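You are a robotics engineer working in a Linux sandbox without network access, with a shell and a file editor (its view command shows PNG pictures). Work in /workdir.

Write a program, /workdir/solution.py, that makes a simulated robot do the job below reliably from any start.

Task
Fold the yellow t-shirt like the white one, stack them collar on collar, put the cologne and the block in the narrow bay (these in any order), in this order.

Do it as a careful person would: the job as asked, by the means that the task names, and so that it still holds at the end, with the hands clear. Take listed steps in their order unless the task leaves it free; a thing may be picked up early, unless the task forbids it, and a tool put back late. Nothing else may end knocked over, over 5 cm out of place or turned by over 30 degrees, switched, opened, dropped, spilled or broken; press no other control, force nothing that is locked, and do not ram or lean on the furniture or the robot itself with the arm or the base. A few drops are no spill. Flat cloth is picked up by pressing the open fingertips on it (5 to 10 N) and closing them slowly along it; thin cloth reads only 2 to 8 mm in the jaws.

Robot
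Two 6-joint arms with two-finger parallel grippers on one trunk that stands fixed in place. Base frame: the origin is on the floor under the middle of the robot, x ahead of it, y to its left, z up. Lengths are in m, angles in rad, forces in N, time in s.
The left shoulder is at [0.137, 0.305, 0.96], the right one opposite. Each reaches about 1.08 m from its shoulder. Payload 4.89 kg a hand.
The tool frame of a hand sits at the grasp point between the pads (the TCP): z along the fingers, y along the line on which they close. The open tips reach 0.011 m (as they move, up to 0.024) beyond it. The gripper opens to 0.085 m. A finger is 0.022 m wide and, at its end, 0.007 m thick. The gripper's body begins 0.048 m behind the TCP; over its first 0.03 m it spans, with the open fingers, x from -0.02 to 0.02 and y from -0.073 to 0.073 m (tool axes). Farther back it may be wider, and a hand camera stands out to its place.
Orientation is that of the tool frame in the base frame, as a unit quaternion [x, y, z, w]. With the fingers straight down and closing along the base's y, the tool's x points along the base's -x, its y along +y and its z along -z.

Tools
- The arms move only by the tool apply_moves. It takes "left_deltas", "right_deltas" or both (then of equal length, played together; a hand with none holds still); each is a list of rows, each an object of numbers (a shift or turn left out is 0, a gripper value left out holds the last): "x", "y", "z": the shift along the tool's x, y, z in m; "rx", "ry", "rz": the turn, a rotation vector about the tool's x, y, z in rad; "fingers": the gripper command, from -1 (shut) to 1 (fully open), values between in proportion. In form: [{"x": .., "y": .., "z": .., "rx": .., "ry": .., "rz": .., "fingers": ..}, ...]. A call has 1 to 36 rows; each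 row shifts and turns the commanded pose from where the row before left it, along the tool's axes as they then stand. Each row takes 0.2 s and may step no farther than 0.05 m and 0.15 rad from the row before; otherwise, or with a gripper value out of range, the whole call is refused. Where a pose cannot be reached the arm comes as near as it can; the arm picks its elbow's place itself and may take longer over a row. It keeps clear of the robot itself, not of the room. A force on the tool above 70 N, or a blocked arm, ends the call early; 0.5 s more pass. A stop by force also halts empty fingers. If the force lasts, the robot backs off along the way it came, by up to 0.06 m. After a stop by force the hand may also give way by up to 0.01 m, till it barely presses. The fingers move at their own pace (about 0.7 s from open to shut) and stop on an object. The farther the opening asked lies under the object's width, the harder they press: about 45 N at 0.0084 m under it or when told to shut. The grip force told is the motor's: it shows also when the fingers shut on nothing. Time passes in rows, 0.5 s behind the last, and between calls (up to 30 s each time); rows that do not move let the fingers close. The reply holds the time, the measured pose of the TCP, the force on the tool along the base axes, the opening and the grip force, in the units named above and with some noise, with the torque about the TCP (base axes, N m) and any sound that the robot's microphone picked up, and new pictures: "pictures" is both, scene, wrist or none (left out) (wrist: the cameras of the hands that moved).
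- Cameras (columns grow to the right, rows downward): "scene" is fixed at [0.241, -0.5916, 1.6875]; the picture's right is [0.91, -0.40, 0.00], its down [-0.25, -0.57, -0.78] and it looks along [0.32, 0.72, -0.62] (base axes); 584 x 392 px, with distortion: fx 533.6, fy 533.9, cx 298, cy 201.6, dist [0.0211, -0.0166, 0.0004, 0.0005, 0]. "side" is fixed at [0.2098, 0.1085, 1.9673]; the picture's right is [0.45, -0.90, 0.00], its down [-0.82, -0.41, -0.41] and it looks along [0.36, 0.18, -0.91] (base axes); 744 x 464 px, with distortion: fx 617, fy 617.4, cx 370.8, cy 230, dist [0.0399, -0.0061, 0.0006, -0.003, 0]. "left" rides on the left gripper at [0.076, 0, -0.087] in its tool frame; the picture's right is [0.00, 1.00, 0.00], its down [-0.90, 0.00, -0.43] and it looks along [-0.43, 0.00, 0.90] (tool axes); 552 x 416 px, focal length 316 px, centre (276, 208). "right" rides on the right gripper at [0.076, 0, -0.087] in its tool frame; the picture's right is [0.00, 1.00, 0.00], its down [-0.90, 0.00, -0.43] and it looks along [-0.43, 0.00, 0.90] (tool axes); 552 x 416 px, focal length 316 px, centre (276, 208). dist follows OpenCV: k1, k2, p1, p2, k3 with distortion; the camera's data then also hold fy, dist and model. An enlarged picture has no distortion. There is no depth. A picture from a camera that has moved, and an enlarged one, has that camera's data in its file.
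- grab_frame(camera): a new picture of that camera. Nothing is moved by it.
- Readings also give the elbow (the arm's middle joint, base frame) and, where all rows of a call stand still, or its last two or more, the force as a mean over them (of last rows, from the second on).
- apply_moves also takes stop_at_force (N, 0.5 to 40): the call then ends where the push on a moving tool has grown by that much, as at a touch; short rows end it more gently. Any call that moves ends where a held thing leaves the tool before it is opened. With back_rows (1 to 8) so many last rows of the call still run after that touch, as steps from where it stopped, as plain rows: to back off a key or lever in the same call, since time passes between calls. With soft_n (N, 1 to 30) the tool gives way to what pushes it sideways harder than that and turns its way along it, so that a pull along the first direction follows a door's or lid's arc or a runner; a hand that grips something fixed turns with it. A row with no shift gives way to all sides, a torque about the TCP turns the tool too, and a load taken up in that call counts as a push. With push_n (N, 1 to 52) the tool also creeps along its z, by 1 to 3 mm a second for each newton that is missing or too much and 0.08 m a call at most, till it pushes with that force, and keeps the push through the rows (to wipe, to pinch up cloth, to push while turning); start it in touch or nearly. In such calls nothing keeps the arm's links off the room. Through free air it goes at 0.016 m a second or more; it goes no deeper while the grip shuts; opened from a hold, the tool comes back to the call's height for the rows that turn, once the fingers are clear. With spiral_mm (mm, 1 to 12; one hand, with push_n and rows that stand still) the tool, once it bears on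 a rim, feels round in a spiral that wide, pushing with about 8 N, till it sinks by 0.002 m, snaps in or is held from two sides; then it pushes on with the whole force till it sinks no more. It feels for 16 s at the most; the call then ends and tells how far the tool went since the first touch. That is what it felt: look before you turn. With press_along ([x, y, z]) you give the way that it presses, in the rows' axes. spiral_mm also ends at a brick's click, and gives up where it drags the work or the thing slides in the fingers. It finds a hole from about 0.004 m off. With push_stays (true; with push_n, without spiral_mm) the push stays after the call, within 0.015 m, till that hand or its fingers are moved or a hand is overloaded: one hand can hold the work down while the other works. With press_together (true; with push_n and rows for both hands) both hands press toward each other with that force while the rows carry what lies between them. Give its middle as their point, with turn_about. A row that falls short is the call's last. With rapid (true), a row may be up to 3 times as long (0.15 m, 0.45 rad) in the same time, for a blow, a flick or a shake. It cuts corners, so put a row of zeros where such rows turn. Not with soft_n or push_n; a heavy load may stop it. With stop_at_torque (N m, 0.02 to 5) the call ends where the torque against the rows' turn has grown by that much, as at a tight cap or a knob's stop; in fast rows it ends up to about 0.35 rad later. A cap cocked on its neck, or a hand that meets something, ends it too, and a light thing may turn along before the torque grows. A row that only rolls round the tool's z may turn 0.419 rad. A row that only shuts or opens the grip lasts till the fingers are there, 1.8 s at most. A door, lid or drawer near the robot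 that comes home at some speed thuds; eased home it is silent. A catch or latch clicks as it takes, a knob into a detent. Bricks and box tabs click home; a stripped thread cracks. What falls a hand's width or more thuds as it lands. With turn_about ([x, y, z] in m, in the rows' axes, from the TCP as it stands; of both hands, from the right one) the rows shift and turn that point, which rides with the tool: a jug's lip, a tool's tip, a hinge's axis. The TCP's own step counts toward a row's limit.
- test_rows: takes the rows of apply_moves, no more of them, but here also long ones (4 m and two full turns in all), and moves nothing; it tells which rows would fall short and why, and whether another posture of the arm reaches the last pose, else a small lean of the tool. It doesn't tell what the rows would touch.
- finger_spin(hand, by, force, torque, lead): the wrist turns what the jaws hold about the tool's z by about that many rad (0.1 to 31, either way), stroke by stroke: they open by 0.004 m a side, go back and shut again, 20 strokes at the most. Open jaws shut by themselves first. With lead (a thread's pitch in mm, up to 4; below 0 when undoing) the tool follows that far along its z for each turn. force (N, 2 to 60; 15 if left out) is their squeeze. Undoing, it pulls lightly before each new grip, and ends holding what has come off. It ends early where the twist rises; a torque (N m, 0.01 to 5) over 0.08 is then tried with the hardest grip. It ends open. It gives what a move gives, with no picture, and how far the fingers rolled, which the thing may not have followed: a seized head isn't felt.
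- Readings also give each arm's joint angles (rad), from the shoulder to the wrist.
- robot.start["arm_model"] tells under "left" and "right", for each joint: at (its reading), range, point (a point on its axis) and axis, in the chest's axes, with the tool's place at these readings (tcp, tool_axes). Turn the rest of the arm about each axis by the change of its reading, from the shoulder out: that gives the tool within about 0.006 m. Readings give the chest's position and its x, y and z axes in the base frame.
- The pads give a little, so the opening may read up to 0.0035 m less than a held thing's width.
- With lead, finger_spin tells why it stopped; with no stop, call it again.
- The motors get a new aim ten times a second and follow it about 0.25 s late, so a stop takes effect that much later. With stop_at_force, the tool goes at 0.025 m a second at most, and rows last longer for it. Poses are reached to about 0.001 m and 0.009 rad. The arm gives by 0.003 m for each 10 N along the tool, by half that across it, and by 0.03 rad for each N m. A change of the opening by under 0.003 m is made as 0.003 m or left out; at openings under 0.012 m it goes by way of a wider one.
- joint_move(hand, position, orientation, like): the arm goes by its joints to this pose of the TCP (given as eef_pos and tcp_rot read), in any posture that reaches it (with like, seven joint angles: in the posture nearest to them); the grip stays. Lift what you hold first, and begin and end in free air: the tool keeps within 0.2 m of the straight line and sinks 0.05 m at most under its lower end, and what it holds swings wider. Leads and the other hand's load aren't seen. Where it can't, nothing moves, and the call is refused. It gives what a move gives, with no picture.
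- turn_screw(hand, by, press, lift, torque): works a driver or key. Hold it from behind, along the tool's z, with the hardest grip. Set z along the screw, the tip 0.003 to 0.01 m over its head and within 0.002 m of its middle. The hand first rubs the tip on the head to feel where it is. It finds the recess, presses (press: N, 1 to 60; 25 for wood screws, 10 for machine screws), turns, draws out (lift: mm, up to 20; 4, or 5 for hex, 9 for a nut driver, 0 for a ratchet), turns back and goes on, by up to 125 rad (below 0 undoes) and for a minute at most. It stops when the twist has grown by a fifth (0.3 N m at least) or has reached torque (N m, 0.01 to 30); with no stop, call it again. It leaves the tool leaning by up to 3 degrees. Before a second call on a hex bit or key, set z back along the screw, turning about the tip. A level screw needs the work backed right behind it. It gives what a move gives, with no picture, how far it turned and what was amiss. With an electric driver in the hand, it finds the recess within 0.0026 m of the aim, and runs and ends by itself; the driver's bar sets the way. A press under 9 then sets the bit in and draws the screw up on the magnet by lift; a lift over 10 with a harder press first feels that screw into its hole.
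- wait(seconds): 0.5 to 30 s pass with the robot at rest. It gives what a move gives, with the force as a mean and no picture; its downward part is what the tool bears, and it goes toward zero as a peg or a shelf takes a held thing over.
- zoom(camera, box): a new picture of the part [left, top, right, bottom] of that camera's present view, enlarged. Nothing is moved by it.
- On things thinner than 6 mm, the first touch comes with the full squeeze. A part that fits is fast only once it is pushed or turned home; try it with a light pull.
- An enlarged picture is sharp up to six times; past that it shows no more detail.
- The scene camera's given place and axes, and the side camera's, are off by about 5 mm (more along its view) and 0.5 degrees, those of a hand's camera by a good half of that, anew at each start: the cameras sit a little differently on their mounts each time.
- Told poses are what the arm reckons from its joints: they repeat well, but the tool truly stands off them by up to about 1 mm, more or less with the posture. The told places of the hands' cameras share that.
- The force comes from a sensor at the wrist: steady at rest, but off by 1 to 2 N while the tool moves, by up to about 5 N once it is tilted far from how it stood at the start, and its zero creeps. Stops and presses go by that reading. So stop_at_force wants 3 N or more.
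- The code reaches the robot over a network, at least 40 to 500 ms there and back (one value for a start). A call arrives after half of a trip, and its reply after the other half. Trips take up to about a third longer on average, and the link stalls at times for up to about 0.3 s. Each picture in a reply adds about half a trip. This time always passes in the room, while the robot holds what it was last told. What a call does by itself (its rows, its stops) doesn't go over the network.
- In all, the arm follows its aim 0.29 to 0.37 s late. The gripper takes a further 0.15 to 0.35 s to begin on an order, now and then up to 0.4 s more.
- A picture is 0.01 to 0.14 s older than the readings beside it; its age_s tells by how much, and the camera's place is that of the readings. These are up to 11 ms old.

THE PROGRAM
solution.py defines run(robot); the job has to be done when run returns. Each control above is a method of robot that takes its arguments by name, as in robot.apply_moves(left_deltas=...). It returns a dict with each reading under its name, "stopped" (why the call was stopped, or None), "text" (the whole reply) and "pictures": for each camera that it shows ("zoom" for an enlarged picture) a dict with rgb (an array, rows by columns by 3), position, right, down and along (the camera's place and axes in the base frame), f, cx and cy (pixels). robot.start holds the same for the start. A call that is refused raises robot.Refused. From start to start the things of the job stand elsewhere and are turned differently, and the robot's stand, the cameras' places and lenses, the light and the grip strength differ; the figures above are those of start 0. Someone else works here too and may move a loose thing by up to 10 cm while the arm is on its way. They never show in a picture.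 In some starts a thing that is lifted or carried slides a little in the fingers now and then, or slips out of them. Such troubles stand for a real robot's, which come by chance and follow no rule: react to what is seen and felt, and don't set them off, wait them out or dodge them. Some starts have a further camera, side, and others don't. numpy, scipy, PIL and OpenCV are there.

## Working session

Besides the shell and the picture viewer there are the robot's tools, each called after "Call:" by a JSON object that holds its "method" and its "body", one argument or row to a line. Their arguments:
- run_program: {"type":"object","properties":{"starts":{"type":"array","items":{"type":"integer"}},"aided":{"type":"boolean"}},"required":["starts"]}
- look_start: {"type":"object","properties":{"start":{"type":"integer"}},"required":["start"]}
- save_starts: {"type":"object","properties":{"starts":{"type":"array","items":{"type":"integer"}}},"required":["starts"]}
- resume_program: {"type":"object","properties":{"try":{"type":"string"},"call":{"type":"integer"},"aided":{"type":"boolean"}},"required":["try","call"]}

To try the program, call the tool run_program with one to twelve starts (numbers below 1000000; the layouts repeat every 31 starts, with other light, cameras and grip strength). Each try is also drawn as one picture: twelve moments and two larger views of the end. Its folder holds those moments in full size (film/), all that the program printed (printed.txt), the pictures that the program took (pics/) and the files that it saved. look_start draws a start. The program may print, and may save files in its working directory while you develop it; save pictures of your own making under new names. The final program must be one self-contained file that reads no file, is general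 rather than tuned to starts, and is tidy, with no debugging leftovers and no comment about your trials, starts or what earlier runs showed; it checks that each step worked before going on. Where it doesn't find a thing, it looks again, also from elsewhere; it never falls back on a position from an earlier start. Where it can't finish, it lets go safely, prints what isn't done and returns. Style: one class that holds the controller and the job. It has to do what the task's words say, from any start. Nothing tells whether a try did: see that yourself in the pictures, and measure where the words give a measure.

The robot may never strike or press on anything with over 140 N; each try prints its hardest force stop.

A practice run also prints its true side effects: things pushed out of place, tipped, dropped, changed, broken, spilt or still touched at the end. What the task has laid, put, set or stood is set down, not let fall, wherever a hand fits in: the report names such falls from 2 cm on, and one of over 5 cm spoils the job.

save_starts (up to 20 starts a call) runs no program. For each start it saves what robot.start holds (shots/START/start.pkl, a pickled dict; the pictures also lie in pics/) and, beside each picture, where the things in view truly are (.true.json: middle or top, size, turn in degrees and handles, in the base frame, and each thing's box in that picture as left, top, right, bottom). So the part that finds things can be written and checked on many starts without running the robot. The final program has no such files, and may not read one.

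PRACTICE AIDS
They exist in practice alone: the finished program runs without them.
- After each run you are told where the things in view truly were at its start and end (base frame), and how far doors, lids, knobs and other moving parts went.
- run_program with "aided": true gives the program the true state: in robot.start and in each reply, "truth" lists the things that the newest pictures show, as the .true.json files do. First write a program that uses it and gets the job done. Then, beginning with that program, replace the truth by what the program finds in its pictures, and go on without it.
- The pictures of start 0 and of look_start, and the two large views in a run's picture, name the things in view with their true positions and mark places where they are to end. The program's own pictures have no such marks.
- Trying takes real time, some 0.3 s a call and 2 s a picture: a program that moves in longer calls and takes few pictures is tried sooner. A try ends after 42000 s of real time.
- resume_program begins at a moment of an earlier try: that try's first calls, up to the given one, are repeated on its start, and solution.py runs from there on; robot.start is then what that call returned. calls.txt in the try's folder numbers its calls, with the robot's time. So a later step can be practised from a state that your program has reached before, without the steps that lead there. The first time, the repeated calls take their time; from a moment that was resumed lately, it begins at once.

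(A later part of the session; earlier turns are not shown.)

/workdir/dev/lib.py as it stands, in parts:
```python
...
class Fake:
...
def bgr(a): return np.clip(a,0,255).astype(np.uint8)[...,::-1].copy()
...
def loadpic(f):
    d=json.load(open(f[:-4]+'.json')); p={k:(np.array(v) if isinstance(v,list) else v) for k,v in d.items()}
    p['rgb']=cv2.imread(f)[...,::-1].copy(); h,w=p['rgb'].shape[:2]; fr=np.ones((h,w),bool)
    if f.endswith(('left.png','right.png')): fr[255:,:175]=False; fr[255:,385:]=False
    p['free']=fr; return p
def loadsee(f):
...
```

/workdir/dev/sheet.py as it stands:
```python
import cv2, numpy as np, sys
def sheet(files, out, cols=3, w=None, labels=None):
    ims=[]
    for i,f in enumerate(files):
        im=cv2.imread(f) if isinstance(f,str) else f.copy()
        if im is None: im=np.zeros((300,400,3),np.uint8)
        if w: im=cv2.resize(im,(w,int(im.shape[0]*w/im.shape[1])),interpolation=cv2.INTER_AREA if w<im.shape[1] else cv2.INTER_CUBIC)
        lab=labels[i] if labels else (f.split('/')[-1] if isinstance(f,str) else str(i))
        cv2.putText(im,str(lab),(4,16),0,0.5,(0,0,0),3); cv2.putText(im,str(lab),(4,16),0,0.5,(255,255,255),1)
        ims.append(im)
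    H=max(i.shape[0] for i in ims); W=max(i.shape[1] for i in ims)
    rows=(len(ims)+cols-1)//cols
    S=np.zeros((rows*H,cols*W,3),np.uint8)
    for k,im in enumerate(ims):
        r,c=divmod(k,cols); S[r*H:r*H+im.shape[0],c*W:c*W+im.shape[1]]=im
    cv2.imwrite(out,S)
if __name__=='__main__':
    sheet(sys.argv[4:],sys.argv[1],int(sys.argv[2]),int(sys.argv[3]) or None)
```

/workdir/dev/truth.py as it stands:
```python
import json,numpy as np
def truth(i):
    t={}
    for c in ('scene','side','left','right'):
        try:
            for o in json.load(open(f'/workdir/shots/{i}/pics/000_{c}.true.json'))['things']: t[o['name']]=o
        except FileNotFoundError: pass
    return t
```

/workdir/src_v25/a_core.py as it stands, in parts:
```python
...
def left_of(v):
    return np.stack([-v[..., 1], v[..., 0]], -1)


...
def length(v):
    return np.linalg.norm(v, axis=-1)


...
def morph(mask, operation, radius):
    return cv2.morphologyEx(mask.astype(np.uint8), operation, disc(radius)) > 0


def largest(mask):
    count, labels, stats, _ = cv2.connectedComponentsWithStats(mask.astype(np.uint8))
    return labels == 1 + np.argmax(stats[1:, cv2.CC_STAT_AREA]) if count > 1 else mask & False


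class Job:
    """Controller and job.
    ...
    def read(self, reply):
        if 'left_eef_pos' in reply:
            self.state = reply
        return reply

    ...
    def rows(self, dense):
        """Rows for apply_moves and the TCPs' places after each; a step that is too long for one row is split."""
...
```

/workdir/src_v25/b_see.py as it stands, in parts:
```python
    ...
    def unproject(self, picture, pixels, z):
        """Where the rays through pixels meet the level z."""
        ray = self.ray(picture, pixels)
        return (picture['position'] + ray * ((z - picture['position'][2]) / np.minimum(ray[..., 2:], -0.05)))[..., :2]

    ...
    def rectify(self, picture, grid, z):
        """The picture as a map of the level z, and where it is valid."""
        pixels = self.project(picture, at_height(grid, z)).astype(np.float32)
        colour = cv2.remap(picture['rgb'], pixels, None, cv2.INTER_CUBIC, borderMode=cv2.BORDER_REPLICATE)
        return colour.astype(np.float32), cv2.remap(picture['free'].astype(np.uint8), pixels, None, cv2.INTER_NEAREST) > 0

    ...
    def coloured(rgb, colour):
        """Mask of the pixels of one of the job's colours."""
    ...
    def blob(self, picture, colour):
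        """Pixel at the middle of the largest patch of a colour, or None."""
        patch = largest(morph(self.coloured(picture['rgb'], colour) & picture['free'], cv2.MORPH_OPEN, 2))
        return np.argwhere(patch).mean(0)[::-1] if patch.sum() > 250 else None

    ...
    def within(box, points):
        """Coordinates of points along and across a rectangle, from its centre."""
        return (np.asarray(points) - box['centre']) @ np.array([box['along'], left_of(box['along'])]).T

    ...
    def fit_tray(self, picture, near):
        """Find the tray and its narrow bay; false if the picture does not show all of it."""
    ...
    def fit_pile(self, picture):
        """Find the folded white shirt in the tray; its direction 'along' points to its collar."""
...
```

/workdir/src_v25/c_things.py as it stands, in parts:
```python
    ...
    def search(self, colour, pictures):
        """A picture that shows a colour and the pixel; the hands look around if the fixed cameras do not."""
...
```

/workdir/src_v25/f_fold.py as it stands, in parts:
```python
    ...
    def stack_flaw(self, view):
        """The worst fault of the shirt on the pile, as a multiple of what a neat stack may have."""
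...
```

```bash
cd /workdir/dev && cat > t_fin.py <<'EOF'
from lib import *
import re
# usage: t_fin.py RUN px cols : final stacks of an unaided run from the program's own pictures
ims=[];labs=[]
for R in sorted(glob.glob('/workdir/runs/%s_start*'%sys.argv[1])):
    s=int(re.search(r'start(\d+)',R).group(1)); j=Job(Fake(s%31)); j.z=0.74
    fs=[f for f in sorted(glob.glob(R+'/pics/*.png'),key=lambda f:int(f.split('/')[-1].split('_')[0])) if f.endswith(('left.png','right.png')) and '/000_' not in f]
    def load(f):
        p=loadpic(f); rgb=p['rgb'].astype(np.float32); g=np.ptp(rgb,axis=-1)<0.2*rgb.max(-1); g&=p['free']&(rgb.max(-1)>60)
        p['rgb']=rgb*(128/np.median(rgb[g],0)).astype(np.float32); return p
    def tray(p):
        b=j.blob(p,'teal')
        return b is not None and p['position'][2]>1.05 and j.fit_tray(p,j.unproject(p,b,0.76))
    for f in fs:
        p=load(f)
        if tray(p) and j.fit_pile(p): break
        j.tray=j.pile=None
    best=[]
    for f in fs[::-1][:9]:
        p=load(f); keep=(j.tray,j.pile,j.bay)
        if tray(p): best.append((length(p['position'][:2]-j.pile['centre']),f,p,j.tray,j.pile,j.bay))
        j.tray,j.pile,j.bay=keep
    if not best: print(s,'no picture'); continue
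    _,f,p,j.tray,j.pile,j.bay=min(best[:3],key=lambda b:b[0])
    W_,H_=0.42,0.3
    U,V=np.meshgrid((np.arange(420)+.5)*.001-0.26,-((np.arange(300)+.5)*.001-H_/2)); g=j.pile['centre']+U[...,None]*j.pile['along']+V[...,None]*left_of(j.pile['along'])
    rgb,ok=j.rectify(p,g,0.78); m=largest(morph(j.coloured(rgb,'yellow'),cv2.MORPH_OPEN,3)); L,W=j.pile['size']/2
    print(s,f.split('/')[-1],'eye',j.within(j.pile,p['position'][:2]),'edges mm',np.round(1000*np.array([U[m].min()+L,U[m].max()-L,V[m].min()+W,V[m].max()-W])),'size diff',np.round(1000*np.array([np.ptp(U[m])-2*L,np.ptp(V[m])-2*W])),j.pile['size'])
    im=bgr(rgb*190/np.median(rgb[m][:,0])); cv2.rectangle(im,(int((.26-L)*1000),int((.15-W)*1000)),(int((.26+L)*1000),int((.15+W)*1000)),(255,0,0),1)
    k=int(sys.argv[2])/420; ims.append(cv2.resize(im,None,fx=k,fy=k,interpolation=cv2.INTER_CUBIC)); labs.append(s)
sheet(ims,'/workdir/view/a.png',int(sys.argv[3]),labels=labs)
EOF
python3 t_fin.py 029 500 3
```

```text
1012 225_left.png eye [-0.034 -0.003] edges mm [-7. -9. -9.  5.] size diff [-2. 13.] [0.229 0.19 ]
1013 359_left.png eye [-0.152  0.027] edges mm [5. 4. 1. 4.] size diff [-1.  4.] [0.221 0.184]
1014 225_left.png eye [-0.034 -0.001] edges mm [-0. -3. -4. -3.] size diff [-3.  2.] [0.225 0.186]
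1015 211_left.png eye [-0.148  0.039] edges mm [ -6.   6. -10.  -1.] size diff [11. 10.] [0.228 0.188]
1016 586_left.png eye [-0.136  0.061] edges mm [ 7.  5. -4. -2.] size diff [-2.  3.] [0.225 0.188]
1017 198_left.png eye [-0.034  0.   ] edges mm [-4.  2. -4.  3.] size diff [5. 7.] [0.226 0.187]
1018 236_left.png eye [-0.202  0.058] edges mm [5. 2. 1. 5.] size diff [-4.  4.] [0.228 0.189]
1019 305_left.png eye [-0.036  0.002] edges mm [-10.  -4.   3.   4.] size diff [6. 1.] [0.223 0.185]
1020 628_left.png eye [-0.174  0.077] edges mm [ 6.  2. -8.  7.] size diff [-3. 16.] [0.226 0.188]
1021 260_left.png eye [-0.161  0.094] edges mm [  3.  11. -11.   6.] size diff [ 9. 16.] [0.224 0.186]
1022 268_right.png eye [-0.179 -0.068] edges mm [-12.   9. -19.  -8.] size diff [21. 11.] [0.221 0.185]
1023 224_left.png eye [-0.036  0.   ] edges mm [-2. -8. -2. 18.] size diff [-6. 21.] [0.227 0.188]
```

View /workdir/view/a.png

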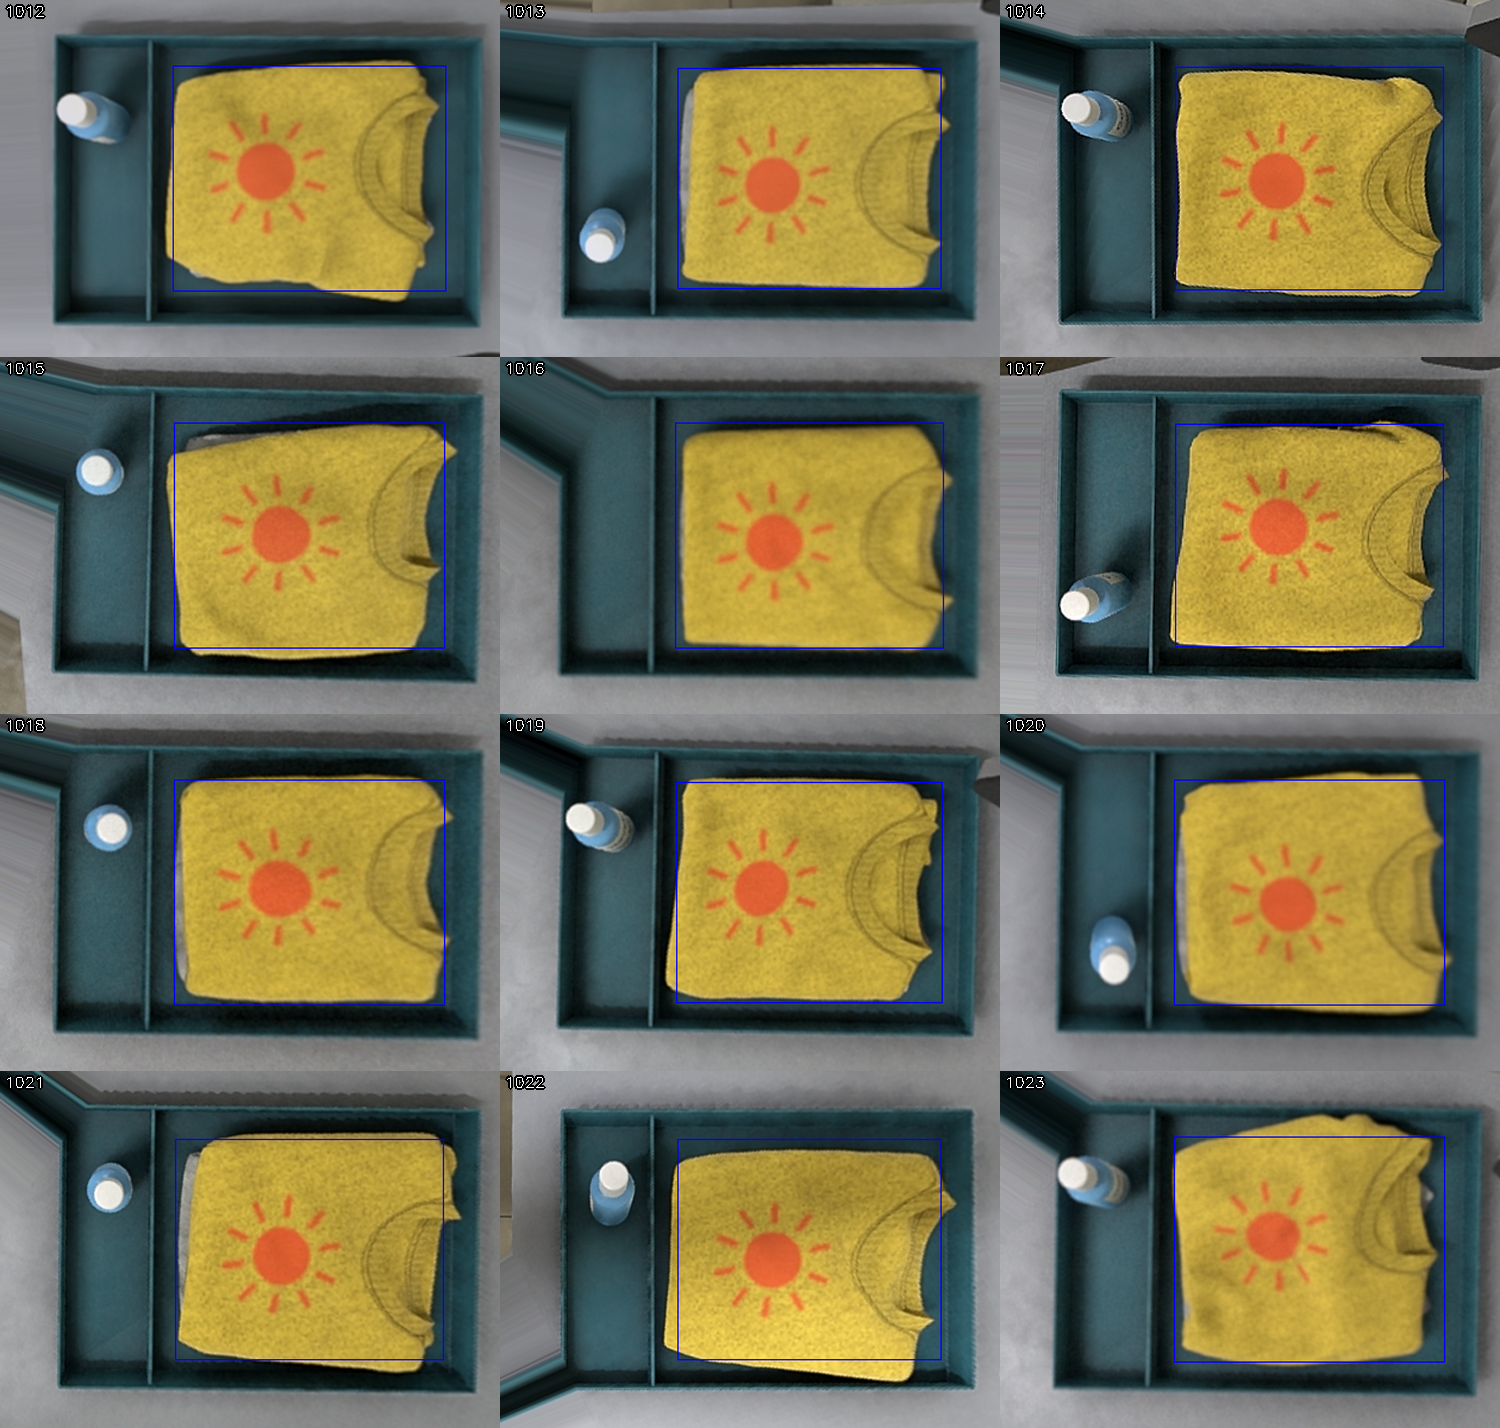

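```bash
cd /workdir/dev && cat t_pred.py; echo ------; cat t_side.py; echo ------; cat truth.py; echo -----; cat e15.py; echo ----; cat e18.py; echo ----; cat mk.sh; echo ----; cat devjob.py
```

```text
from lib import *
import os,re
rows=[]
for R in sorted(sum([glob.glob('/workdir/runs/%s_*'%a) for a in sys.argv[1:]],[])):
    if not os.path.exists(R+'/log.txt'): continue
    L=open(R+'/log.txt').read().split('\n')
    for i,l in enumerate(L):
        if 'folding the sides' not in l: continue
        k=next((k for k in range(i,len(L)) if '  see' in L[k]),None)
        if k is None or any('lost' in x for x in L[i:k]): continue
        n=int(re.search(r'see(\d+)',L[k]).group(1))
        j,v,d=loadsee(R+'/see%02d.pkl'%n); j.worst=lambda **f:f; out=j.stack_flaw(v); out=out if isinstance(out,dict) else dict(none=9)
        j,v,d=loadsee(R+'/see%02d.pkl'%(n-1)); fit=j.fit_pattern(v,'halved'); j.worst=lambda **f:f; h=j.halved_flaw(v,fit)
        if not isinstance(h,dict): continue
        sun=largest(morph(j.coloured(v['rgb'],'orange')&v['mask'],cv2.MORPH_OPEN,8)); s=j.in_shirt(fit,v['grid'][sun]); al,ac=j.in_shirt(fit,v['outline']).T
        w=max(out,key=out.get)
        rows.append((out[w],'%s/see%02d'%(R[14:],n),w,fit['score'],h['length'],h['fold'],h['top'],h['chest'],j.creased(v,fit,(0.355,0.42),0.12,0.22),j.creased(v,fit,(0.25,0.4),0.13,0.25),s[:,0].std()/s[:,1].std(),1000*(s[:,0].mean()-np.median(al[(al<0.3)&(abs(ac)<.11)])),1000*np.ptp(al[abs(ac)<0.11])))
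for r in sorted(rows): print('%5.2f %-24s %-8s score %.2f len %.2f fold %.2f top %5.2f chest %.2f upper %5.1f deep %5.1f round %.2f sun %.0f L %.0f'%r)
------
from lib import *
import re
rows=[]
for R in sorted(sum((glob.glob('/workdir/runs/'+a+'*') for a in sys.argv[1:]),[])):
    L=open(R+'/log.txt').read().split('\n')
    for i,l in enumerate(L):
        if 'folded:' in l:
            see=[re.search(r'see\d+',x).group(0) for x in L[:i] if '  see' in x][-1]
            o,s=map(int,re.search(r'order (\S+) side (\S+)',[x for x in L[:i] if '  order' in x][-1]).groups())
            j,v,d=loadsee(R+'/'+see+'.pkl')
            if v['print'] is None: continue
            P=j.within(j.pile,v['outline'])*[1,s]; sun=j.within(j.pile,v['print'])*[1,s]; h=j.pile['size']/2
            def edge(lo,hi,sg): q=P[(P[:,0]>lo)&(P[:,0]<hi)&(sg*P[:,1]>0.05)]; return np.median(q[:,1])-sg*h[1] if len(q) else np.nan
            T=d['truth']; col=j.within(j.pile,np.array(T['top_middle'][:2]))*[1,s] if T and 'top_middle' in T else None
            r=1000*np.array([*sun,edge(-0.09,-0.05,1),edge(0.02,0.06,1),edge(-0.09,-0.05,-1),edge(0.02,0.06,-1),P[:,0].min()+h[0],P[:,0].max()-h[0]])
            rows.append(r); print(R[14:],see,o,s,np.round(r),col,T and T['top_z'])
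print('sun along, across | last edge fold, collar | first edge fold, collar | ends'); print(np.nanmedian(rows,0)); print(T)
------
import json,numpy as np
def truth(i):
    t={}
    for c in ('scene','side','left','right'):
        try:
            for o in json.load(open(f'/workdir/shots/{i}/pics/000_{c}.true.json'))['things']: t[o['name']]=o
        except FileNotFoundError: pass
    return t
-----
class Full(Dev):
    def see_shirt(s):
        if time.time()-s.t0>4200 and s.shape!='folded': raise Failed('real time is up')
        return Dev.see_shirt(s)
    def fold_onto_pile(s,plan):
        if not getattr(s,'filmed',0): s.filmed=1; s.film=(7,1,2,3,4,5,6)
        s.note('  order %d side %d'%(plan['order'],plan['side']))
        Dev.fold_onto_pile(s,plan)
def run(robot):
    j=Full(robot)
    try: j.run()
    except Exception: j.note(traceback.format_exc())
----
class Full(Dev):
    stacks=0; force=False
    def see_shirt(s):
        if time.time()-s.t0>20000 and s.shape!='folded': raise Failed('real time is up')
        return Dev.see_shirt(s)
    def pinch(s,poses,*a,**k):
        global ALL_LAYERS
        if len(poses)==1: ALL_LAYERS=0.0055
        return Dev.pinch(s,poses,*a,**k)
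    def fold_onto_pile(s,plan):
        global ALL_LAYERS
        s.note('  order %d side %d'%(plan['order'],plan['side']))
        if s.stacks==0: ALL_LAYERS=1.0
        Dev.fold_onto_pile(s,plan)
    def stack_flaw(s,view):
        f=Dev.stack_flaw(s,view); s.stacks+=1
        if s.stacks==1 and s.moves<14: s.note('  FORCED REDO'); return 9
        return f
def run(robot):
    j=Full(robot)
    try: j.run()
    except Exception: j.note(traceback.format_exc())
----
#!/bin/bash
cd /workdir; cat dev/devjob.py dev/$1.py > dev/tail.py; dev/build.sh dev/tail.py
----


import time, pickle, traceback
np.set_printoptions(precision=3, suppress=True, linewidth=200)
class Counted:
    def __init__(s,r): s.r=r; s.n=0; s.start=r.start; s.Refused=r.Refused
    def __getattr__(s,k):
        f=getattr(s.r,k)
        def g(**a): s.n+=1; return f(**a)
        return g
class Dev(Job):
    def __init__(s, robot):
        s.t0=time.time(); s.truth={}; s.n=0; Job.__init__(s, Counted(robot)); s.read(robot.start)
    def read(s, reply):
        t=reply.get('truth')
        if t:
            for o in (t['things'] if isinstance(t,dict) else t): s.truth[o['name']]=o
        if reply.get('stopped') and 'as much as was asked' not in reply['stopped']: s.note('STOP '+reply['stopped'][:130]+' w %.0f %.0f'%(1000*reply['left_grip_width'],1000*reply['right_grip_width']))
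        if 'left_eef_pos' in reply and len(reply['text'].split('clock:')[0])>3 and not reply.get('stopped'): s.note('TEXT '+reply['text'].split('clock:')[0][:150])
        return Job.read(s, reply)
    def note(s, text):
        with open('log.txt','a') as f: f.write('%5.0f|%4.0f %s\n'%(s.state['clock'],time.time()-s.t0,text))
    film=()
    def shot(s,tag,at,size=0.3,cams=('scene','side')):
        for cam in cams:
            p=s.robot.start['pictures'].get(cam) or getattr(s,'fixed',{}).get(cam)
            if p is None: continue
            c=s.project(p,at); r=size*p['f']/length(at-p['position']); H,W=p['rgb'].shape[:2]
            box=[int(np.clip(c[0]-r,0,W-40)),int(np.clip(c[1]-r,0,H-40)),int(np.clip(c[0]+r,40,W)),int(np.clip(c[1]+r,40,H))]
            z=s.robot.zoom(camera=cam,box=box)['pictures']['zoom']; s.k=getattr(s,'k',0)+1; cv2.imwrite('shot%02d_%s_%s.png'%(s.k,tag,cam),z['rgb'][...,::-1])
    def move(s, paths, **kw):
        n=len(next(iter(paths.values())))
        if s.film and n==s.film[0] and all(s.opening[h]<0.001 for h in paths) and max(p[-2][2] for p in paths.values())<s.z+0.1:
            cuts=[0,*s.film[1:],n]; s.film=()
            for a,b in zip(cuts,cuts[1:]):
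                r=s.move({h:p[a:b] for h,p in paths.items()},**kw)
                at=np.mean([s.now(h)[:3] for h in paths],0); at[2]=(at[2]+s.z)/2; s.shot('n%d_%d'%(n,b),at,0.26,('scene',))
                if r: break
            return r
        r=Job.move(s, paths, **kw)
        if r=='a hand fell short': s.note('FELL SHORT '+' '.join('%s now %s want %s'%(h,s.now(h),np.array(paths[h][-1])) for h in paths)+' | '+' '.join(str(s.now(h)) for h in HANDS))
        if not r:
            for h in paths:
                e=length(s.now(h)[:3]-paths[h][-1][:3])
                if e>0.012: s.note('  off by %.3f %s at %s'%(e,h,paths[h][-1]))
        return r
    def pinch(s, poses, *a, **k):
        r=Job.pinch(s, poses, *a, **k); s.note('  pinch '+' '.join('%s z%.0f t%.1f w%.0f F%.0f'%(h[0],1000*(s.now(h)[2]-s.z),length(s.now(h)[4:6]),1000*s.width(h),s.state[h+'_force'][2]) for h in poses)); return r
    def see_shirt(s):
        v=Job.see_shirt(s); s.n+=1; y=s.truth.get('yellow t-shirt')
        pickle.dump(dict(centre=v['grid'].mean((0,1)),rgb=np.clip(v['rgb'],0,255).astype(np.uint8),mask=np.packbits(v['mask']),truth=y,table=s.table,tray=s.tray,pile=s.pile,bay=s.bay,gains=s.gains,call=s.robot.n,things=s.things,z=s.z,clock=s.state['clock'],shape=s.shape,holds=s.holds,moves=s.moves,tray_home=s.tray_home,tray_aside=s.tray_aside,tray_drawn=s.tray_drawn),open('see%02d.pkl'%s.n,'wb'))
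        s.note('  see%02d area %.4f %s call %d'%(s.n,v['mask'].sum()*1e-6,(y['lies_open'],y['top_z']) if y else '',s.robot.n)); return v
    def put_down(s):
        s.note('  widths %.1f %.1f z %.2f %.2f'%(1000*s.width('left'),1000*s.width('right'),s.now('left')[2]-s.z,s.now('right')[2]-s.z)); s.film=(); Job.put_down(s)
    def worst(s,**f):
        s.note('  '+s.shape+': '+' '.join('%s %.2f'%kv for kv in f.items())); return max(f.values())
    def fit_pattern(s,v,shape='flat'):
        F=Job.fit_pattern(s,v,shape); s.note('  fit %s %.2f %s'%(shape,F['score'],'P' if v['print'] is not None else 'u' if v['face_up'] else '-')); return F
    def find_thing(s,name,*a):
        Job.find_thing(s,name,*a); t=s.things[name]; T=s.truth.get(name)
        s.note('  %s at %s %s q%.2f'%(name,t['place'],'LYING %.2f'%t['yaw'] if t['lying'] else '',t['quality'])+(' err %s tilt %s'%((t['place']-T['centre'][:2]),T.get('tilt')) if T else ''))
    def report(s):
        T=s.truth
        for n,t in s.things.items():
            if n in T: print('   ',n,t['place'],'err',t['place']-T[n]['centre'][:2],'tilt',T[n]['tilt'])
        if 'narrow bay' in T: print('    bay err',s.bay['centre']-T['narrow bay']['top'][:2],s.bay['size'],'pile err',s.pile['centre']-T['folded white t-shirt']['centre'][:2],s.pile['size'],'%.1f'%(np.degrees(angle_of(s.pile['along']))-T['narrow bay']['yaw']),'table',s.table['corner'],s.table['size'])
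    def restore(s, f):
        d=pickle.load(open('/workdir/runs/'+f+'.pkl','rb'))
        for k in('table','tray','pile','bay','things','z','gains'): setattr(s,k,d[k])
        n=d['rgb'].shape[0]; grid=s.grid(d['centre'],n*MAP_STEP+1e-6,MAP_STEP); mask=np.unpackbits(d['mask'])[:n*n].reshape(n,n)>0
        s.shirt_at=grid[mask].mean(0); s.robot.n=d['call']; s.n=int(f[-2:])
        for k in('shape','holds','moves','tray_home','tray_aside','tray_drawn'): setattr(s,k,d.get(k,getattr(s,k)))
        v=s.describe(grid,d['rgb'].astype(np.float32),mask); s.shirt_outline=v['outline'][::4]
        return v
```

```bash
cd /workdir && ls runs | cut -d_ -f1 | uniq -c; tail -25 runs/028_start131/log.txt | cut -c1-260; grep -n "folded" runs/028_start131/log.txt | cut -c1-260
```

```text
      1 003
      1 004
      3 005
      1 006
     12 007
      8 008
      1 009
      2 010
      1 011
      8 012
      1 013
     12 014
     12 015
      1 016
      6 017
      6 018
      8 019
      8 020
     12 021
     12 022
     12 023
     12 024
      1 025
     12 026
     12 027
     12 028
     12 029
  809|6907   see18 area 0.0743 (0.52, 0.777) call 287
  809|6907   fit halved 0.53 P
  809|6907   halved: length 0.56 fold 0.27 top 0.13 hem 0.76 chest 0.00 shoulders 0.00
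  816|6913 sliding the tray
  836|6933   see19 area 0.0743 (0.52, 0.777) call 302
  836|6933   fit halved 0.53 P
  836|6933   halved: length 0.62 fold 0.14 top 0.15 hem 0.72 chest 0.00 shoulders 0.01
  839|6936   order 1 side -1
  839|6936 folding the sides under and laying the shirt on the white one
  857|7124   pinch l z6 t0.0 w6 F3 r z7 t0.4 w4 F4
  915|7590   see20 area 0.0408 (0.28, 0.798) call 331
  917|7592   folded: edges 0.28 size 0.15 jutting 0.12 middle 0.01 collar 0.16 chest 0.00
  919|7594 sliding the tray
  939|7662   cologne at [0.808 0.796]  q0.81 err [0.005 0.002] tilt 0
  941|7666 putting the cologne into the bay
  954|7683 STOP stopped in row 30 (left hand): the held thing left the tool; the commanded pose is now the measured one w 24 85
  966|7687   cologne at [0.543 0.521]  q0.77 err [ 0.005 -0.001] tilt 0
  969|7690 putting the cologne into the bay
  994|7712   cologne at [0.399 0.564]  q0.80 err [0.003 0.   ] tilt 0
  997|7715   block at [0.773 0.901]  q0.90 err [0.004 0.002] tilt 0
  999|7717 putting the block into the bay
 1030|7742   block at [0.337 0.643]  q0.85 err [0.004 0.001] tilt 0
 1032|7744   cologne at [0.4   0.563]  q0.77 err [ 0.004 -0.001] tilt 0
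 1034|7746   block at [0.337 0.642]  q0.86 err [0.004 0.   ] tilt 0
 1036|7747 the job is done
39:  358|2764   folded: edges 0.31 size 0.36 jutting 0.45 middle 0.00 collar 0.01 chest 2.11
104:  917|7592   folded: edges 0.28 size 0.15 jutting 0.12 middle 0.01 collar 0.16 chest 0.00
```

```bash
cd /workdir/dev && cat > t_coll.py <<'EOF'
from lib import *
import re,os
data=[]
for R in sorted(sum((glob.glob('/workdir/runs/'+a+'*') for a in sys.argv[1:]),[])):
    if not os.path.exists(R+'/log.txt'): continue
    L=open(R+'/log.txt').read().split('\n')
    for i,l in enumerate(L):
        if 'folded:' in l:
            see=[re.search(r'see\d+',x).group(0) for x in L[:i] if '  see' in x][-1]
            ks=[k for k in range(i) if '  order' in L[k]]
            if not ks: continue
            o,s=map(int,re.search(r'order (\S+) side (\S+)',L[ks[-1]]).groups())
            rp=any('again' in x for x in L[ks[-1]:i])
            w=[x for x in L[ks[-1]:i] if ' pinch l' in x or ' pinch r' in x]
            try: j,v,d=loadsee(R+'/'+see+'.pkl')
            except Exception as e: print(R,e); continue
            T=d['truth']
            if v['print'] is None or not T: continue
            if not data: print(T)
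            data.append((R[14:],see,o,s,rp,w))
pickle.dump(data,open('stacks.pkl','wb')); print(len(data))
EOF
python3 t_coll.py 021 022 023 026 027 028
```

```text
{'name': 'yellow t-shirt', 'centre': [0.524, 0.485, 0.78], 'corners': [[0.387, 0.506, 0.781], [0.444, 0.355, 0.77], [0.647, 0.466, 0.79], [0.575, 0.589, 0.783]], 'top_z': 0.805, 'own_corners': [[0.452, 0.486, 0.775], [0.45, 0.473, 0.781], [0.5, 0.438, 0.772], [0.469, 0.517, 0.766]], 'lies_open': 0.26, 'neck': [0.416, 0.416, 0.766]}
96
```

```bash
cd /workdir/dev && cat > t_coll2.py <<'EOF'
from lib import *
data=pickle.load(open('stacks.pkl','rb')); rows=[]
for R,see,o,s,rp,w in data:
    j,v,d=loadsee('/workdir/runs/%s/%s.pkl'%(R,see)); T=d['truth']
    P=j.within(j.pile,v['outline'])*[1,s]; sun=j.within(j.pile,v['print'])*[1,s]; h=j.pile['size']/2
    def edge(lo,hi,sg): q=P[(P[:,0]>lo)&(P[:,0]<hi)&(sg*P[:,1]>0.05)]; return np.median(q[:,1])-sg*h[1] if len(q) else np.nan
    neck=j.within(j.pile,np.array(T['neck'][:2]))*[1,s]; c=j.within(j.pile,np.array(T['centre'][:2]))*[1,s]
    j.worst=lambda **f:f; fl=j.stack_flaw(v)
    r=1000*np.array([*neck,neck[1]-c[1],*sun,edge(-0.09,-0.05,1),edge(0.02,0.07,1),edge(-0.09,-0.05,-1),edge(0.02,0.07,-1)])
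    rows.append((R,see,o,s,rp,r,max(fl.values())))
    print('%-14s %s %2d %2d %s neck %4.0f %4.0f rel %4.0f sun %4.0f %4.0f last %4.0f %4.0f first %4.0f %4.0f'%(R,see,o,s,'R' if rp else ' ',*r),'flaw %.1f'%max(fl.values()),w[0][18:] if w else '')
pickle.dump(rows,open('stacks2.pkl','wb'))
EOF
python3 t_coll2.py
```

```text
021_start0     see08 -1 -1   neck  106   -2 rel  -13 sun  -25   -5 last   -0    3 first   27   27 flaw 1.1  l z5 t0.0 w4 F2 r z8 t0.3 w4 F4
021_start14    see07  1 -1   neck   81   18 rel   13 sun  -38   -3 last  -11   -3 first   26   14 flaw 0.8  l z5 t0.0 w5 F3 r z7 t0.3 w2 F2
021_start18    see07 -1 -1   neck  102  -29 rel  -41 sun  -30   -7 last  -10    1 first   38   37 flaw 1.1  l z6 t0.0 w3 F1 r z6 t0.1 w5 F3
021_start27    see07  1 -1   neck   89  -18 rel  -28 sun  -39   -2 last    1   -3 first   25   23 flaw 1.0  l z6 t0.0 w9 F2 r z8 t0.3 w4 F3
021_start28    see07  1 -1   neck  101   -6 rel  -27 sun  -23   14 last   40   -3 first   38   19 flaw 3.0  l z7 t0.0 w3 F2 r z6 t0.2 w2 F2
021_start4     see07 -1 -1   neck  104   -2 rel  -15 sun  -32    4 last    7    7 first   18   20 flaw 0.8  l z4 t0.0 w4 F3 r z5 t0.0 w4 F3
021_start6     see07 -1 -1   neck  101   -9 rel  -15 sun  -31   -3 last   -7   -2 first   14    9 flaw 0.8  l z5 t0.0 w4 F2 r z5 t0.0 w4 F2
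022_start33    see10  1  1   neck  103    3 rel    2 sun  -30  -10 last  -10   -5 first    3    2 flaw 0.4  l z7 t0.2 w4 F4 r z5 t0.0 w5 F5
022_start34    see08 -1 -1   neck  102  -20 rel  -19 sun  -34   -3 last   -3   -4 first    7    4 flaw 0.2  l z4 t0.0 w3 F5 r z5 t0.1 w4 F6
022_start36    see08 -1 -1   neck  106   -9 rel   -6 sun  -26   -8 last   -8   -1 first   10   12 flaw 0.6  l z5 t0.0 w3 F5 r z7 t0.4 w4 F5
022_start38    see07  1 -1   neck   88   -9 rel   -6 sun  -35   -0 last   -4   -6 first    7    1 flaw 0.5  l z5 t0.0 w4 F4 r z7 t0.4 w4 F4
022_start40    see11  1  1   neck  101    5 rel    8 sun  -33   -0 last   -8   -6 first    5   -0 flaw 0.3  l z8 t0.4 w5 F2 r z5 t0.0 w6 F6
022_start42    see08  1  1   neck   97    8 rel   10 sun  -29    4 last   -7   -2 first    8    5 flaw 0.5  l z5 t0.0 w9 F5 r z5 t0.1 w3 F5
022_start43    see09  1  1   neck  104    4 rel   12 sun  -30   -4 last  -19  -12 first    2   -2 flaw 0.6  l z4 t0.0 w4 F3 r z6 t0.3 w2 F4
022_start47    see09 -1 -1   neck  111  -34 rel  -33 sun  -31   -2 last   -9   -1 first   12    5 flaw 1.5  l z4 t0.0 w2 F3 r z5 t0.0 w9 F7
022_start48    see10  1 -1   neck  100  -20 rel  -18 sun  -30   -8 last  -12   -9 first    5    1 flaw 0.4  l z7 t0.0 w5 F4 r z6 t0.4 w4 F4
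022_start55    see08 -1 -1   neck  102    8 rel   13 sun  -22  -10 last  -20  -13 first    2    2 flaw 0.4  l z6 t0.2 w2 F3 r z6 t0.0 w5 F4
023_start63    see07 -1 -1   neck   96  -12 rel  -16 sun  -36   -3 last   -8   -5 first    7    8 flaw 0.5  l z5 t0.0 w4 F5 r z6 t0.1 w6 F6
023_start63    see08 -1 -1   neck   94  -12 rel  -16 sun  -39   -4 last   -5   -4 first    4    7 flaw 0.3  l z5 t0.0 w4 F5 r z6 t0.1 w6 F6
023_start63    see17 -1 -1   neck   93    1 rel   12 sun  -38    2 last   -7   -8 first    4    5 flaw 2.3  l z5 t0.0 w6 F5 r z6 t0.2 w3 F5
023_start63    see26 -1 -1   neck  108    1 rel   -0 sun  -36   -4 last   -8   -6 first    6   10 flaw 0.8  l z4 t0.0 w4 F4 r z10 t0.4 w4 F5
023_start70    see07  1 -1   neck  102    3 rel    6 sun  -32   -4 last   -8   -4 first    3    7 flaw 0.6  l z5 t0.0 w4 F4 r z6 t0.4 w3 F4
023_start70    see08  1 -1   neck  102    2 rel    7 sun  -32   -3 last   -6   -0 first   -0    6 flaw 0.5  l z5 t0.0 w4 F4 r z6 t0.4 w3 F4
023_start70    see18  1  1   neck   95  -14 rel  -14 sun  -35   -8 last  -10  -10 first   12    9 flaw 3.0  l z5 t0.0 w6 F4 r z4 t0.0 w4 F5
023_start72    see13  1  1   neck  114   10 rel    8 sun  -35   -8 last   -6   -4 first   12    7 flaw 0.6  l z5 t0.0 w6 F4 r z5 t0.2 w4 F5
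023_start72    see14  1  1   neck  113    9 rel    8 sun  -38  -10 last   -3   -1 first    8    7 flaw 0.5  l z5 t0.0 w6 F4 r z5 t0.2 w4 F5
023_start75    see10 -1 -1   neck  102  -32 rel  -29 sun  -32   -9 last   -6   -3 first    1    1 flaw 0.5  l z4 t0.0 w4 F5 r z6 t0.2 w7 F6
023_start75    see11 -1 -1   neck  103  -34 rel  -31 sun  -34  -11 last   -5   -2 first   -0   -0 flaw 0.5  l z4 t0.0 w4 F5 r z6 t0.2 w7 F6
023_start77    see11  1 -1   neck   98  -18 rel  -12 sun  -28   13 last   -3   -6 first    5   12 flaw 0.9  l z5 t0.0 w4 F4 r z6 t0.2 w6 F4
023_start77    see12  1 -1   neck   97  -23 rel  -15 sun  -32    6 last   -4   -8 first   -2    7 flaw 0.8  l z5 t0.0 w4 F4 r z6 t0.2 w6 F4
023_start81    see11 -1 -1   neck  114  -21 rel  -23 sun  -33  -11 last    0   -7 first    8    3 flaw 0.5  l z6 t0.2 w4 F5 r z5 t0.0 w6 F6
023_start81    see12 -1 -1   neck  114  -23 rel  -24 sun  -33  -11 last    2   -2 first    6    2 flaw 0.6  l z6 t0.2 w4 F5 r z5 t0.0 w6 F6
023_start82    see15  1  1   neck   95   -8 rel   -4 sun  -28  -10 last  -19   -7 first    1   -4 flaw 0.5  l z4 t0.0 w7 F5 r z5 t0.4 w4 F3
023_start82    see16  1  1   neck   95   -8 rel   -4 sun  -30   -8 last  -16   -3 first   -2   -3 flaw 0.4  l z4 t0.0 w7 F5 r z5 t0.4 w4 F3
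023_start84    see17  1 -1   neck   95   -8 rel   -9 sun  -39   -9 last   -7   -6 first   13   10 flaw 0.6  l z5 t0.0 w5 F3 r z5 t0.4 w2 F3
023_start84    see18  1 -1   neck   96  -10 rel  -11 sun  -39   -8 last   -5   -2 first   13   10 flaw 0.6  l z5 t0.0 w5 F3 r z5 t0.4 w2 F3
023_start85    see09 -1 -1   neck   97   -1 rel   -9 sun  -37    1 last   52   -6 first   23   17 flaw 2.8  l z5 t0.0 w2 F3 r z4 t0.0 w4 F5
023_start85    see20  1  1   neck   98   -8 rel   -2 sun  -12  -14 last   -8  -15 first    1    2 flaw 1.3  l z6 t0.1 w4 F2 r z5 t0.2 w6 F6
023_start88    see08 -1 -1   neck   95   -1 rel    1 sun  -32   -0 last   -9   -4 first   10   -1 flaw 0.3  l z6 t0.1 w4 F4 r z4 t0.0 w6 F6
023_start88    see09 -1 -1   neck   94   -3 rel   -1 sun  -34   -1 last  -10   -2 first    4   -2 flaw 0.3  l z6 t0.1 w4 F4 r z4 t0.0 w6 F6
023_start90    see07  1 -1   neck  115  -13 rel   -8 sun  -20   -3 last  -16   -4 first    6   -1 flaw 1.0  l z4 t0.0 w4 F4 r z6 t0.3 w2 F5
023_start90    see08  1 -1   neck  115  -13 rel   -9 sun  -22   -5 last  -16   -2 first    2   -3 flaw 1.0  l z4 t0.0 w4 F4 r z6 t0.3 w2 F5
026_start110   see09  1 -1 R neck  109   13 rel    7 sun  -21    6 last  -10    1 first   12    1 flaw 0.5  l z7 t0.0 w8 F4 r z4 t0.4 w4 F1
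026_start113   see09  1  1 R neck   99   -3 rel   -2 sun  -32   -0 last   -6    3 first    4    5 flaw 0.4  l z4 t0.0 w8 F5 r z3 t0.1 w2 F5
026_start114   see08 -1 -1 R neck  103   -4 rel    1 sun  -31   -7 last  -12   -1 first    5   -6 flaw 0.5  l z4 t0.0 w3 F4 r z4 t0.0 w7 F5
026_start116   see09  1  1 R neck  102   -0 rel    1 sun  -32    1 last   -8   -1 first    8   -4 flaw 0.3  l z6 t0.1 w8 F4 r z6 t0.3 w4 F4
026_start117   see11  1  1 R neck  102   15 rel   17 sun  -31   -5 last   -6    3 first   -2   -3 flaw 0.6  l z5 t0.2 w6 F3 r z4 t0.0 w7 F6
026_start119   see09 -1 -1 R neck   99   19 rel   19 sun  -29   11 last   -2    8 first    4   -4 flaw 0.7  l z5 t0.1 w5 F4 r z6 t0.0 w7 F5
026_start121   see07  1 -1 R neck  111  -14 rel  -12 sun  -30    6 last   -5    5 first    2   -6 flaw 0.6  l z4 t0.1 w7 F4 r z6 t0.3 w5 F5
026_start122   see07 -1 -1 R neck   99    4 rel    7 sun  -30   -2 last   -9    3 first   -1   -6 flaw 0.4  l z4 t0.0 w6 F4 r z4 t0.0 w7 F7
026_start123   see16  1  1 R neck  105   20 rel   19 sun  -18    7 last   -2    8 first    8   -2 flaw 0.7  l z8 t0.4 w7 F3 r z4 t0.0 w5 F7
026_start124   see10  1  1 R neck  101    4 rel    8 sun  -34    2 last   -2    1 first   -7   -8 flaw 0.5  l z4 t0.0 w6 F5 r z5 t0.1 w6 F6
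026_start128   see11 -1 -1 R neck  109   17 rel   17 sun  -33   15 last    3   10 first   -3   -3 flaw 0.7  l z5 t0.1 w4 F3 r z4 t0.0 w7 F5
027_start126   see15  1  1 R neck  106   11 rel    8 sun  -36    4 last   -1   13 first    4    5 flaw 0.7  l z10 t0.3 w6 F2 r z5 t0.1 w6 F6
027_start129   see10  1 -1 R neck   90   -5 rel   -5 sun  -35    1 last  -11    1 first    6    5 flaw 0.6  l z7 t0.0 w7 F4 r z6 t0.4 w4 F4
027_start129   see21  1 -1   neck  108    4 rel    1 sun  -32   -2 last  -10   10 first    5    6 flaw 0.5  l z8 t0.0 w6 F4 r z5 t0.4 w4 F4
027_start130   see09  1  1 R neck  108   -7 rel   -3 sun  -15   -6 last  -12    2 first   -1    2 flaw 0.5  l z4 t0.0 w7 F3 r z7 t0.4 w4 F5
027_start130   see15 -1 -1   neck  111   -2 rel   -4 sun  -24    1 last    4    5 first   -1    2 flaw 0.5  l z5 t0.0 w6 F3 r z6 t0.0 w8 F6
027_start131   see20  1 -1   neck   70   55 rel   60 sun  -42   11 last   -3    7 first  -24    9 flaw 1.5  l z5 t0.1 w7 F4 r z7 t0.5 w2 F4
027_start133   see08  1  1 R neck  110   22 rel   23 sun  -21   11 last   -5    5 first   -3  -11 flaw 0.9  l z6 t0.3 w7 F2 r z6 t0.1 w9 F6
027_start133   see15  1  1   neck  107    6 rel    9 sun  -19    5 last  -11   -1 first   -7   -4 flaw 0.5  l z6 t0.3 w7 F3 r z5 t0.1 w4 F4
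027_start135   see10  1  1 R neck  102  -15 rel  -15 sun  -30   -6 last   -6    2 first   -1    0 flaw 0.4  l z4 t0.0 w6 F4 r z7 t0.4 w3 F2
027_start135   see19  1  1   neck   99   -7 rel  -16 sun  -33   -2 last    3   18 first   20    4 flaw 0.9  l z5 t0.0 w6 F4 r z6 t0.4 w5 F3
027_start136   see11  1  1 R neck  109   -7 rel   -9 sun  -26   -2 last   -4    3 first    5    1 flaw 0.3  l z6 t0.2 w7 F5 r z9 t0.7 w5 F5
027_start136   see12  1  1 R neck  105   -5 rel   -8 sun  -25   -2 last   -4    2 first    6    1 flaw 0.3  l z6 t0.2 w7 F5 r z9 t0.7 w5 F5
027_start139   see14  1  1 R neck  104    6 rel    8 sun  -25    1 last   -6   -0 first   14   -9 flaw 5.6  l z5 t0.0 w6 F4 r z7 t0.4 w6 F6
027_start141   see15  1  1 R neck   94   52 rel   53 sun  -24   -0 last   -5   -1 first  -11   -6 flaw 0.7  l z5 t0.0 w6 F5 r z7 t0.5 w3 F4
027_start143   see10  1 -1 R neck  114   -1 rel    5 sun  -15   12 last   -2   10 first    2  -14 flaw 1.2  l z7 t0.2 w5 F3 r z4 t0.1 w7 F5
027_start143   see21  1  1   neck  110   19 rel    7 sun  -24    9 last   12   22 first    9   -0 flaw 1.0  l z8 t0.3 w6 F4 r z4 t0.1 w8 F6
027_start143   see27  1  1   neck  104    5 rel   -2 sun  -26   12 last    9    1 first    8    5 flaw 0.5  l z5 t0.1 w8 F3 r z7 t0.3 w4 F6
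027_start146   see08  1 -1 R neck   82   -7 rel  -10 sun  -39    2 last  -10    2 first    8    2 flaw 2.1  l z5 t0.0 w7 F3 r z6 t0.4 w4 F2
027_start146   see20  1  1   neck  104  -18 rel  -12 sun  -33   -5 last  -10   -0 first    8   -1 flaw 0.2  l z6 t0.0 w6 F4 r z5 t0.2 w2 F4
027_start151   see14  1  1 R neck   99   15 rel   12 sun  -31   11 last   -8    2 first    3    2 flaw 0.5  l z5 t0.0 w7 F4 r z6 t0.4 w4 F3
028_start131   see07 -1 -1 R neck   96   -6 rel   -4 sun  -40   -6 last  -14   -7 first    5    5 flaw 2.1  l z4 t0.0 w4 F5 r z5 t0.2 w7 F4
028_start131   see20  1 -1   neck   96    3 rel    3 sun  -35    4 last    0    4 first    5    4 flaw 0.3  l z6 t0.0 w6 F3 r z7 t0.4 w4 F4
028_start135   see13  1  1 R neck  104   15 rel   19 sun  -29    7 last   -4    3 first  -10  -10 flaw 0.8  l z5 t0.0 w7 F5 r z7 t0.2 w7 F3
028_start135   see22  1  1   neck  111   13 rel   13 sun  -33    2 last   -0   -1 first   -3    3 flaw 0.4  l z4 t0.0 w6 F6 r z8 t0.4 w4 F3
028_start139   see07  1 -1 R neck  116   13 rel   16 sun  -18   19 last    0    9 first    5   -4 flaw 0.8  l z5 t0.1 w7 F4 r z6 t0.2 w4 F5
028_start139   see18 -1 -1   neck  100   23 rel   21 sun  -23   11 last   -1    5 first   11    5 flaw 0.4  l z6 t0.1 w5 F6 r z4 t0.0 w6 F5
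028_start156   see23  1  1 R neck   96   11 rel    9 sun  -37    9 last   -3    6 first    9    4 flaw 0.4  l z5 t0.0 w6 F5 r z7 t0.4 w5 F5
028_start158   see07 -1 -1 R neck  101  -10 rel  -13 sun  -29    1 last  -10    0 first   12   21 flaw 2.3  l z4 t0.0 w2 F5 r z3 t0.1 w6 F4
028_start158   see23  1  1   neck   94   -4 rel   -4 sun  -39    7 last    3   11 first    9    3 flaw 0.6  l z5 t0.0 w6 F4 r z7 t0.4 w5 F6
028_start159   see06 -1 -1 R neck  102    2 rel    3 sun  -22   -2 last   -7    6 first   -2   -6 flaw 0.7  l z5 t0.0 w4 F4 r z4 t0.0 w7 F7
028_start159   see13  1  1   neck  101    6 rel    9 sun  -21   -3 last   -6    3 first    6    4 flaw 0.6  l z5 t0.0 w8 F4 r z7 t0.4 w4 F4
028_start163   see07  1  1 R neck  108   -6 rel  -11 sun  -24    1 last    1    6 first   12    9 flaw 0.6  l z5 t0.0 w6 F5 r z6 t0.4 w3 F3
028_start163   see14  1  1   neck   96    8 rel    6 sun  -33    4 last   -7    2 first    9    4 flaw 0.3  l z5 t0.0 w7 F5 r z7 t0.4 w4 F2
028_start165   see11  1 -1 R neck  104  -19 rel  -19 sun  -30    2 last   -7   -4 first    4  -10 flaw 1.0  l z5 t0.0 w6 F4 r z7 t0.4 w6 F4
028_start165   see20  1 -1   neck  108    7 rel    8 sun  -28   -2 last  -11   -6 first   -5   -6 flaw 0.4  l z6 t0.0 w6 F4 r z6 t0.4 w6 F6
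028_start169   see08  1 -1 R neck  101    5 rel    4 sun  -25    9 last   -7   -3 first    2   -3 flaw 0.7  l z5 t0.0 w6 F4 r z8 t0.4 w4 F5
028_start169   see42  1  1   neck   93   24 rel   20 sun  -40   10 last    5    7 first   13   10 flaw 0.4 h l z5 t0.0 w6 F5 r z7 t0.4 w6 F4
028_start171   see08 -1 -1 R neck  106    9 rel    6 sun  -19    3 last    4    9 first   14    4 flaw 0.6  l z6 t0.0 w5 F4 r z5 t0.0 w8 F5
028_start171   see23 -1 -1   neck  108   10 rel    9 sun  -25    5 last    2    8 first    7    2 flaw 0.7  l z6 t0.0 w5 F4 r z5 t0.0 w8 F8
028_start173   see07 -1 -1 R neck  101   -2 rel   -5 sun  -33   -2 last   -3    4 first    2    7 flaw 0.3  l z4 t0.0 w4 F4 r z8 t0.4 w5 F6
028_start173   see21 -1 -1   neck  105   14 rel    9 sun  -31    5 last   -3    3 first    3    6 flaw 0.3  l z5 t0.0 w7 F5 r z9 t0.4 w6 F4
028_start179   see09 -1 -1 R neck  104    7 rel    9 sun  -24    4 last   -6    5 first   -2   -7 flaw 0.9  l z4 t0.1 w4 F4 r z4 t0.0 w5 F6
028_start179   see17  1  1   neck   99  -13 rel  -10 sun  -26   -7 last   -4   -1 first    4   -1 flaw 0.7  l z5 t0.2 w8 F3 r z4 t0.0 w6 F7
```

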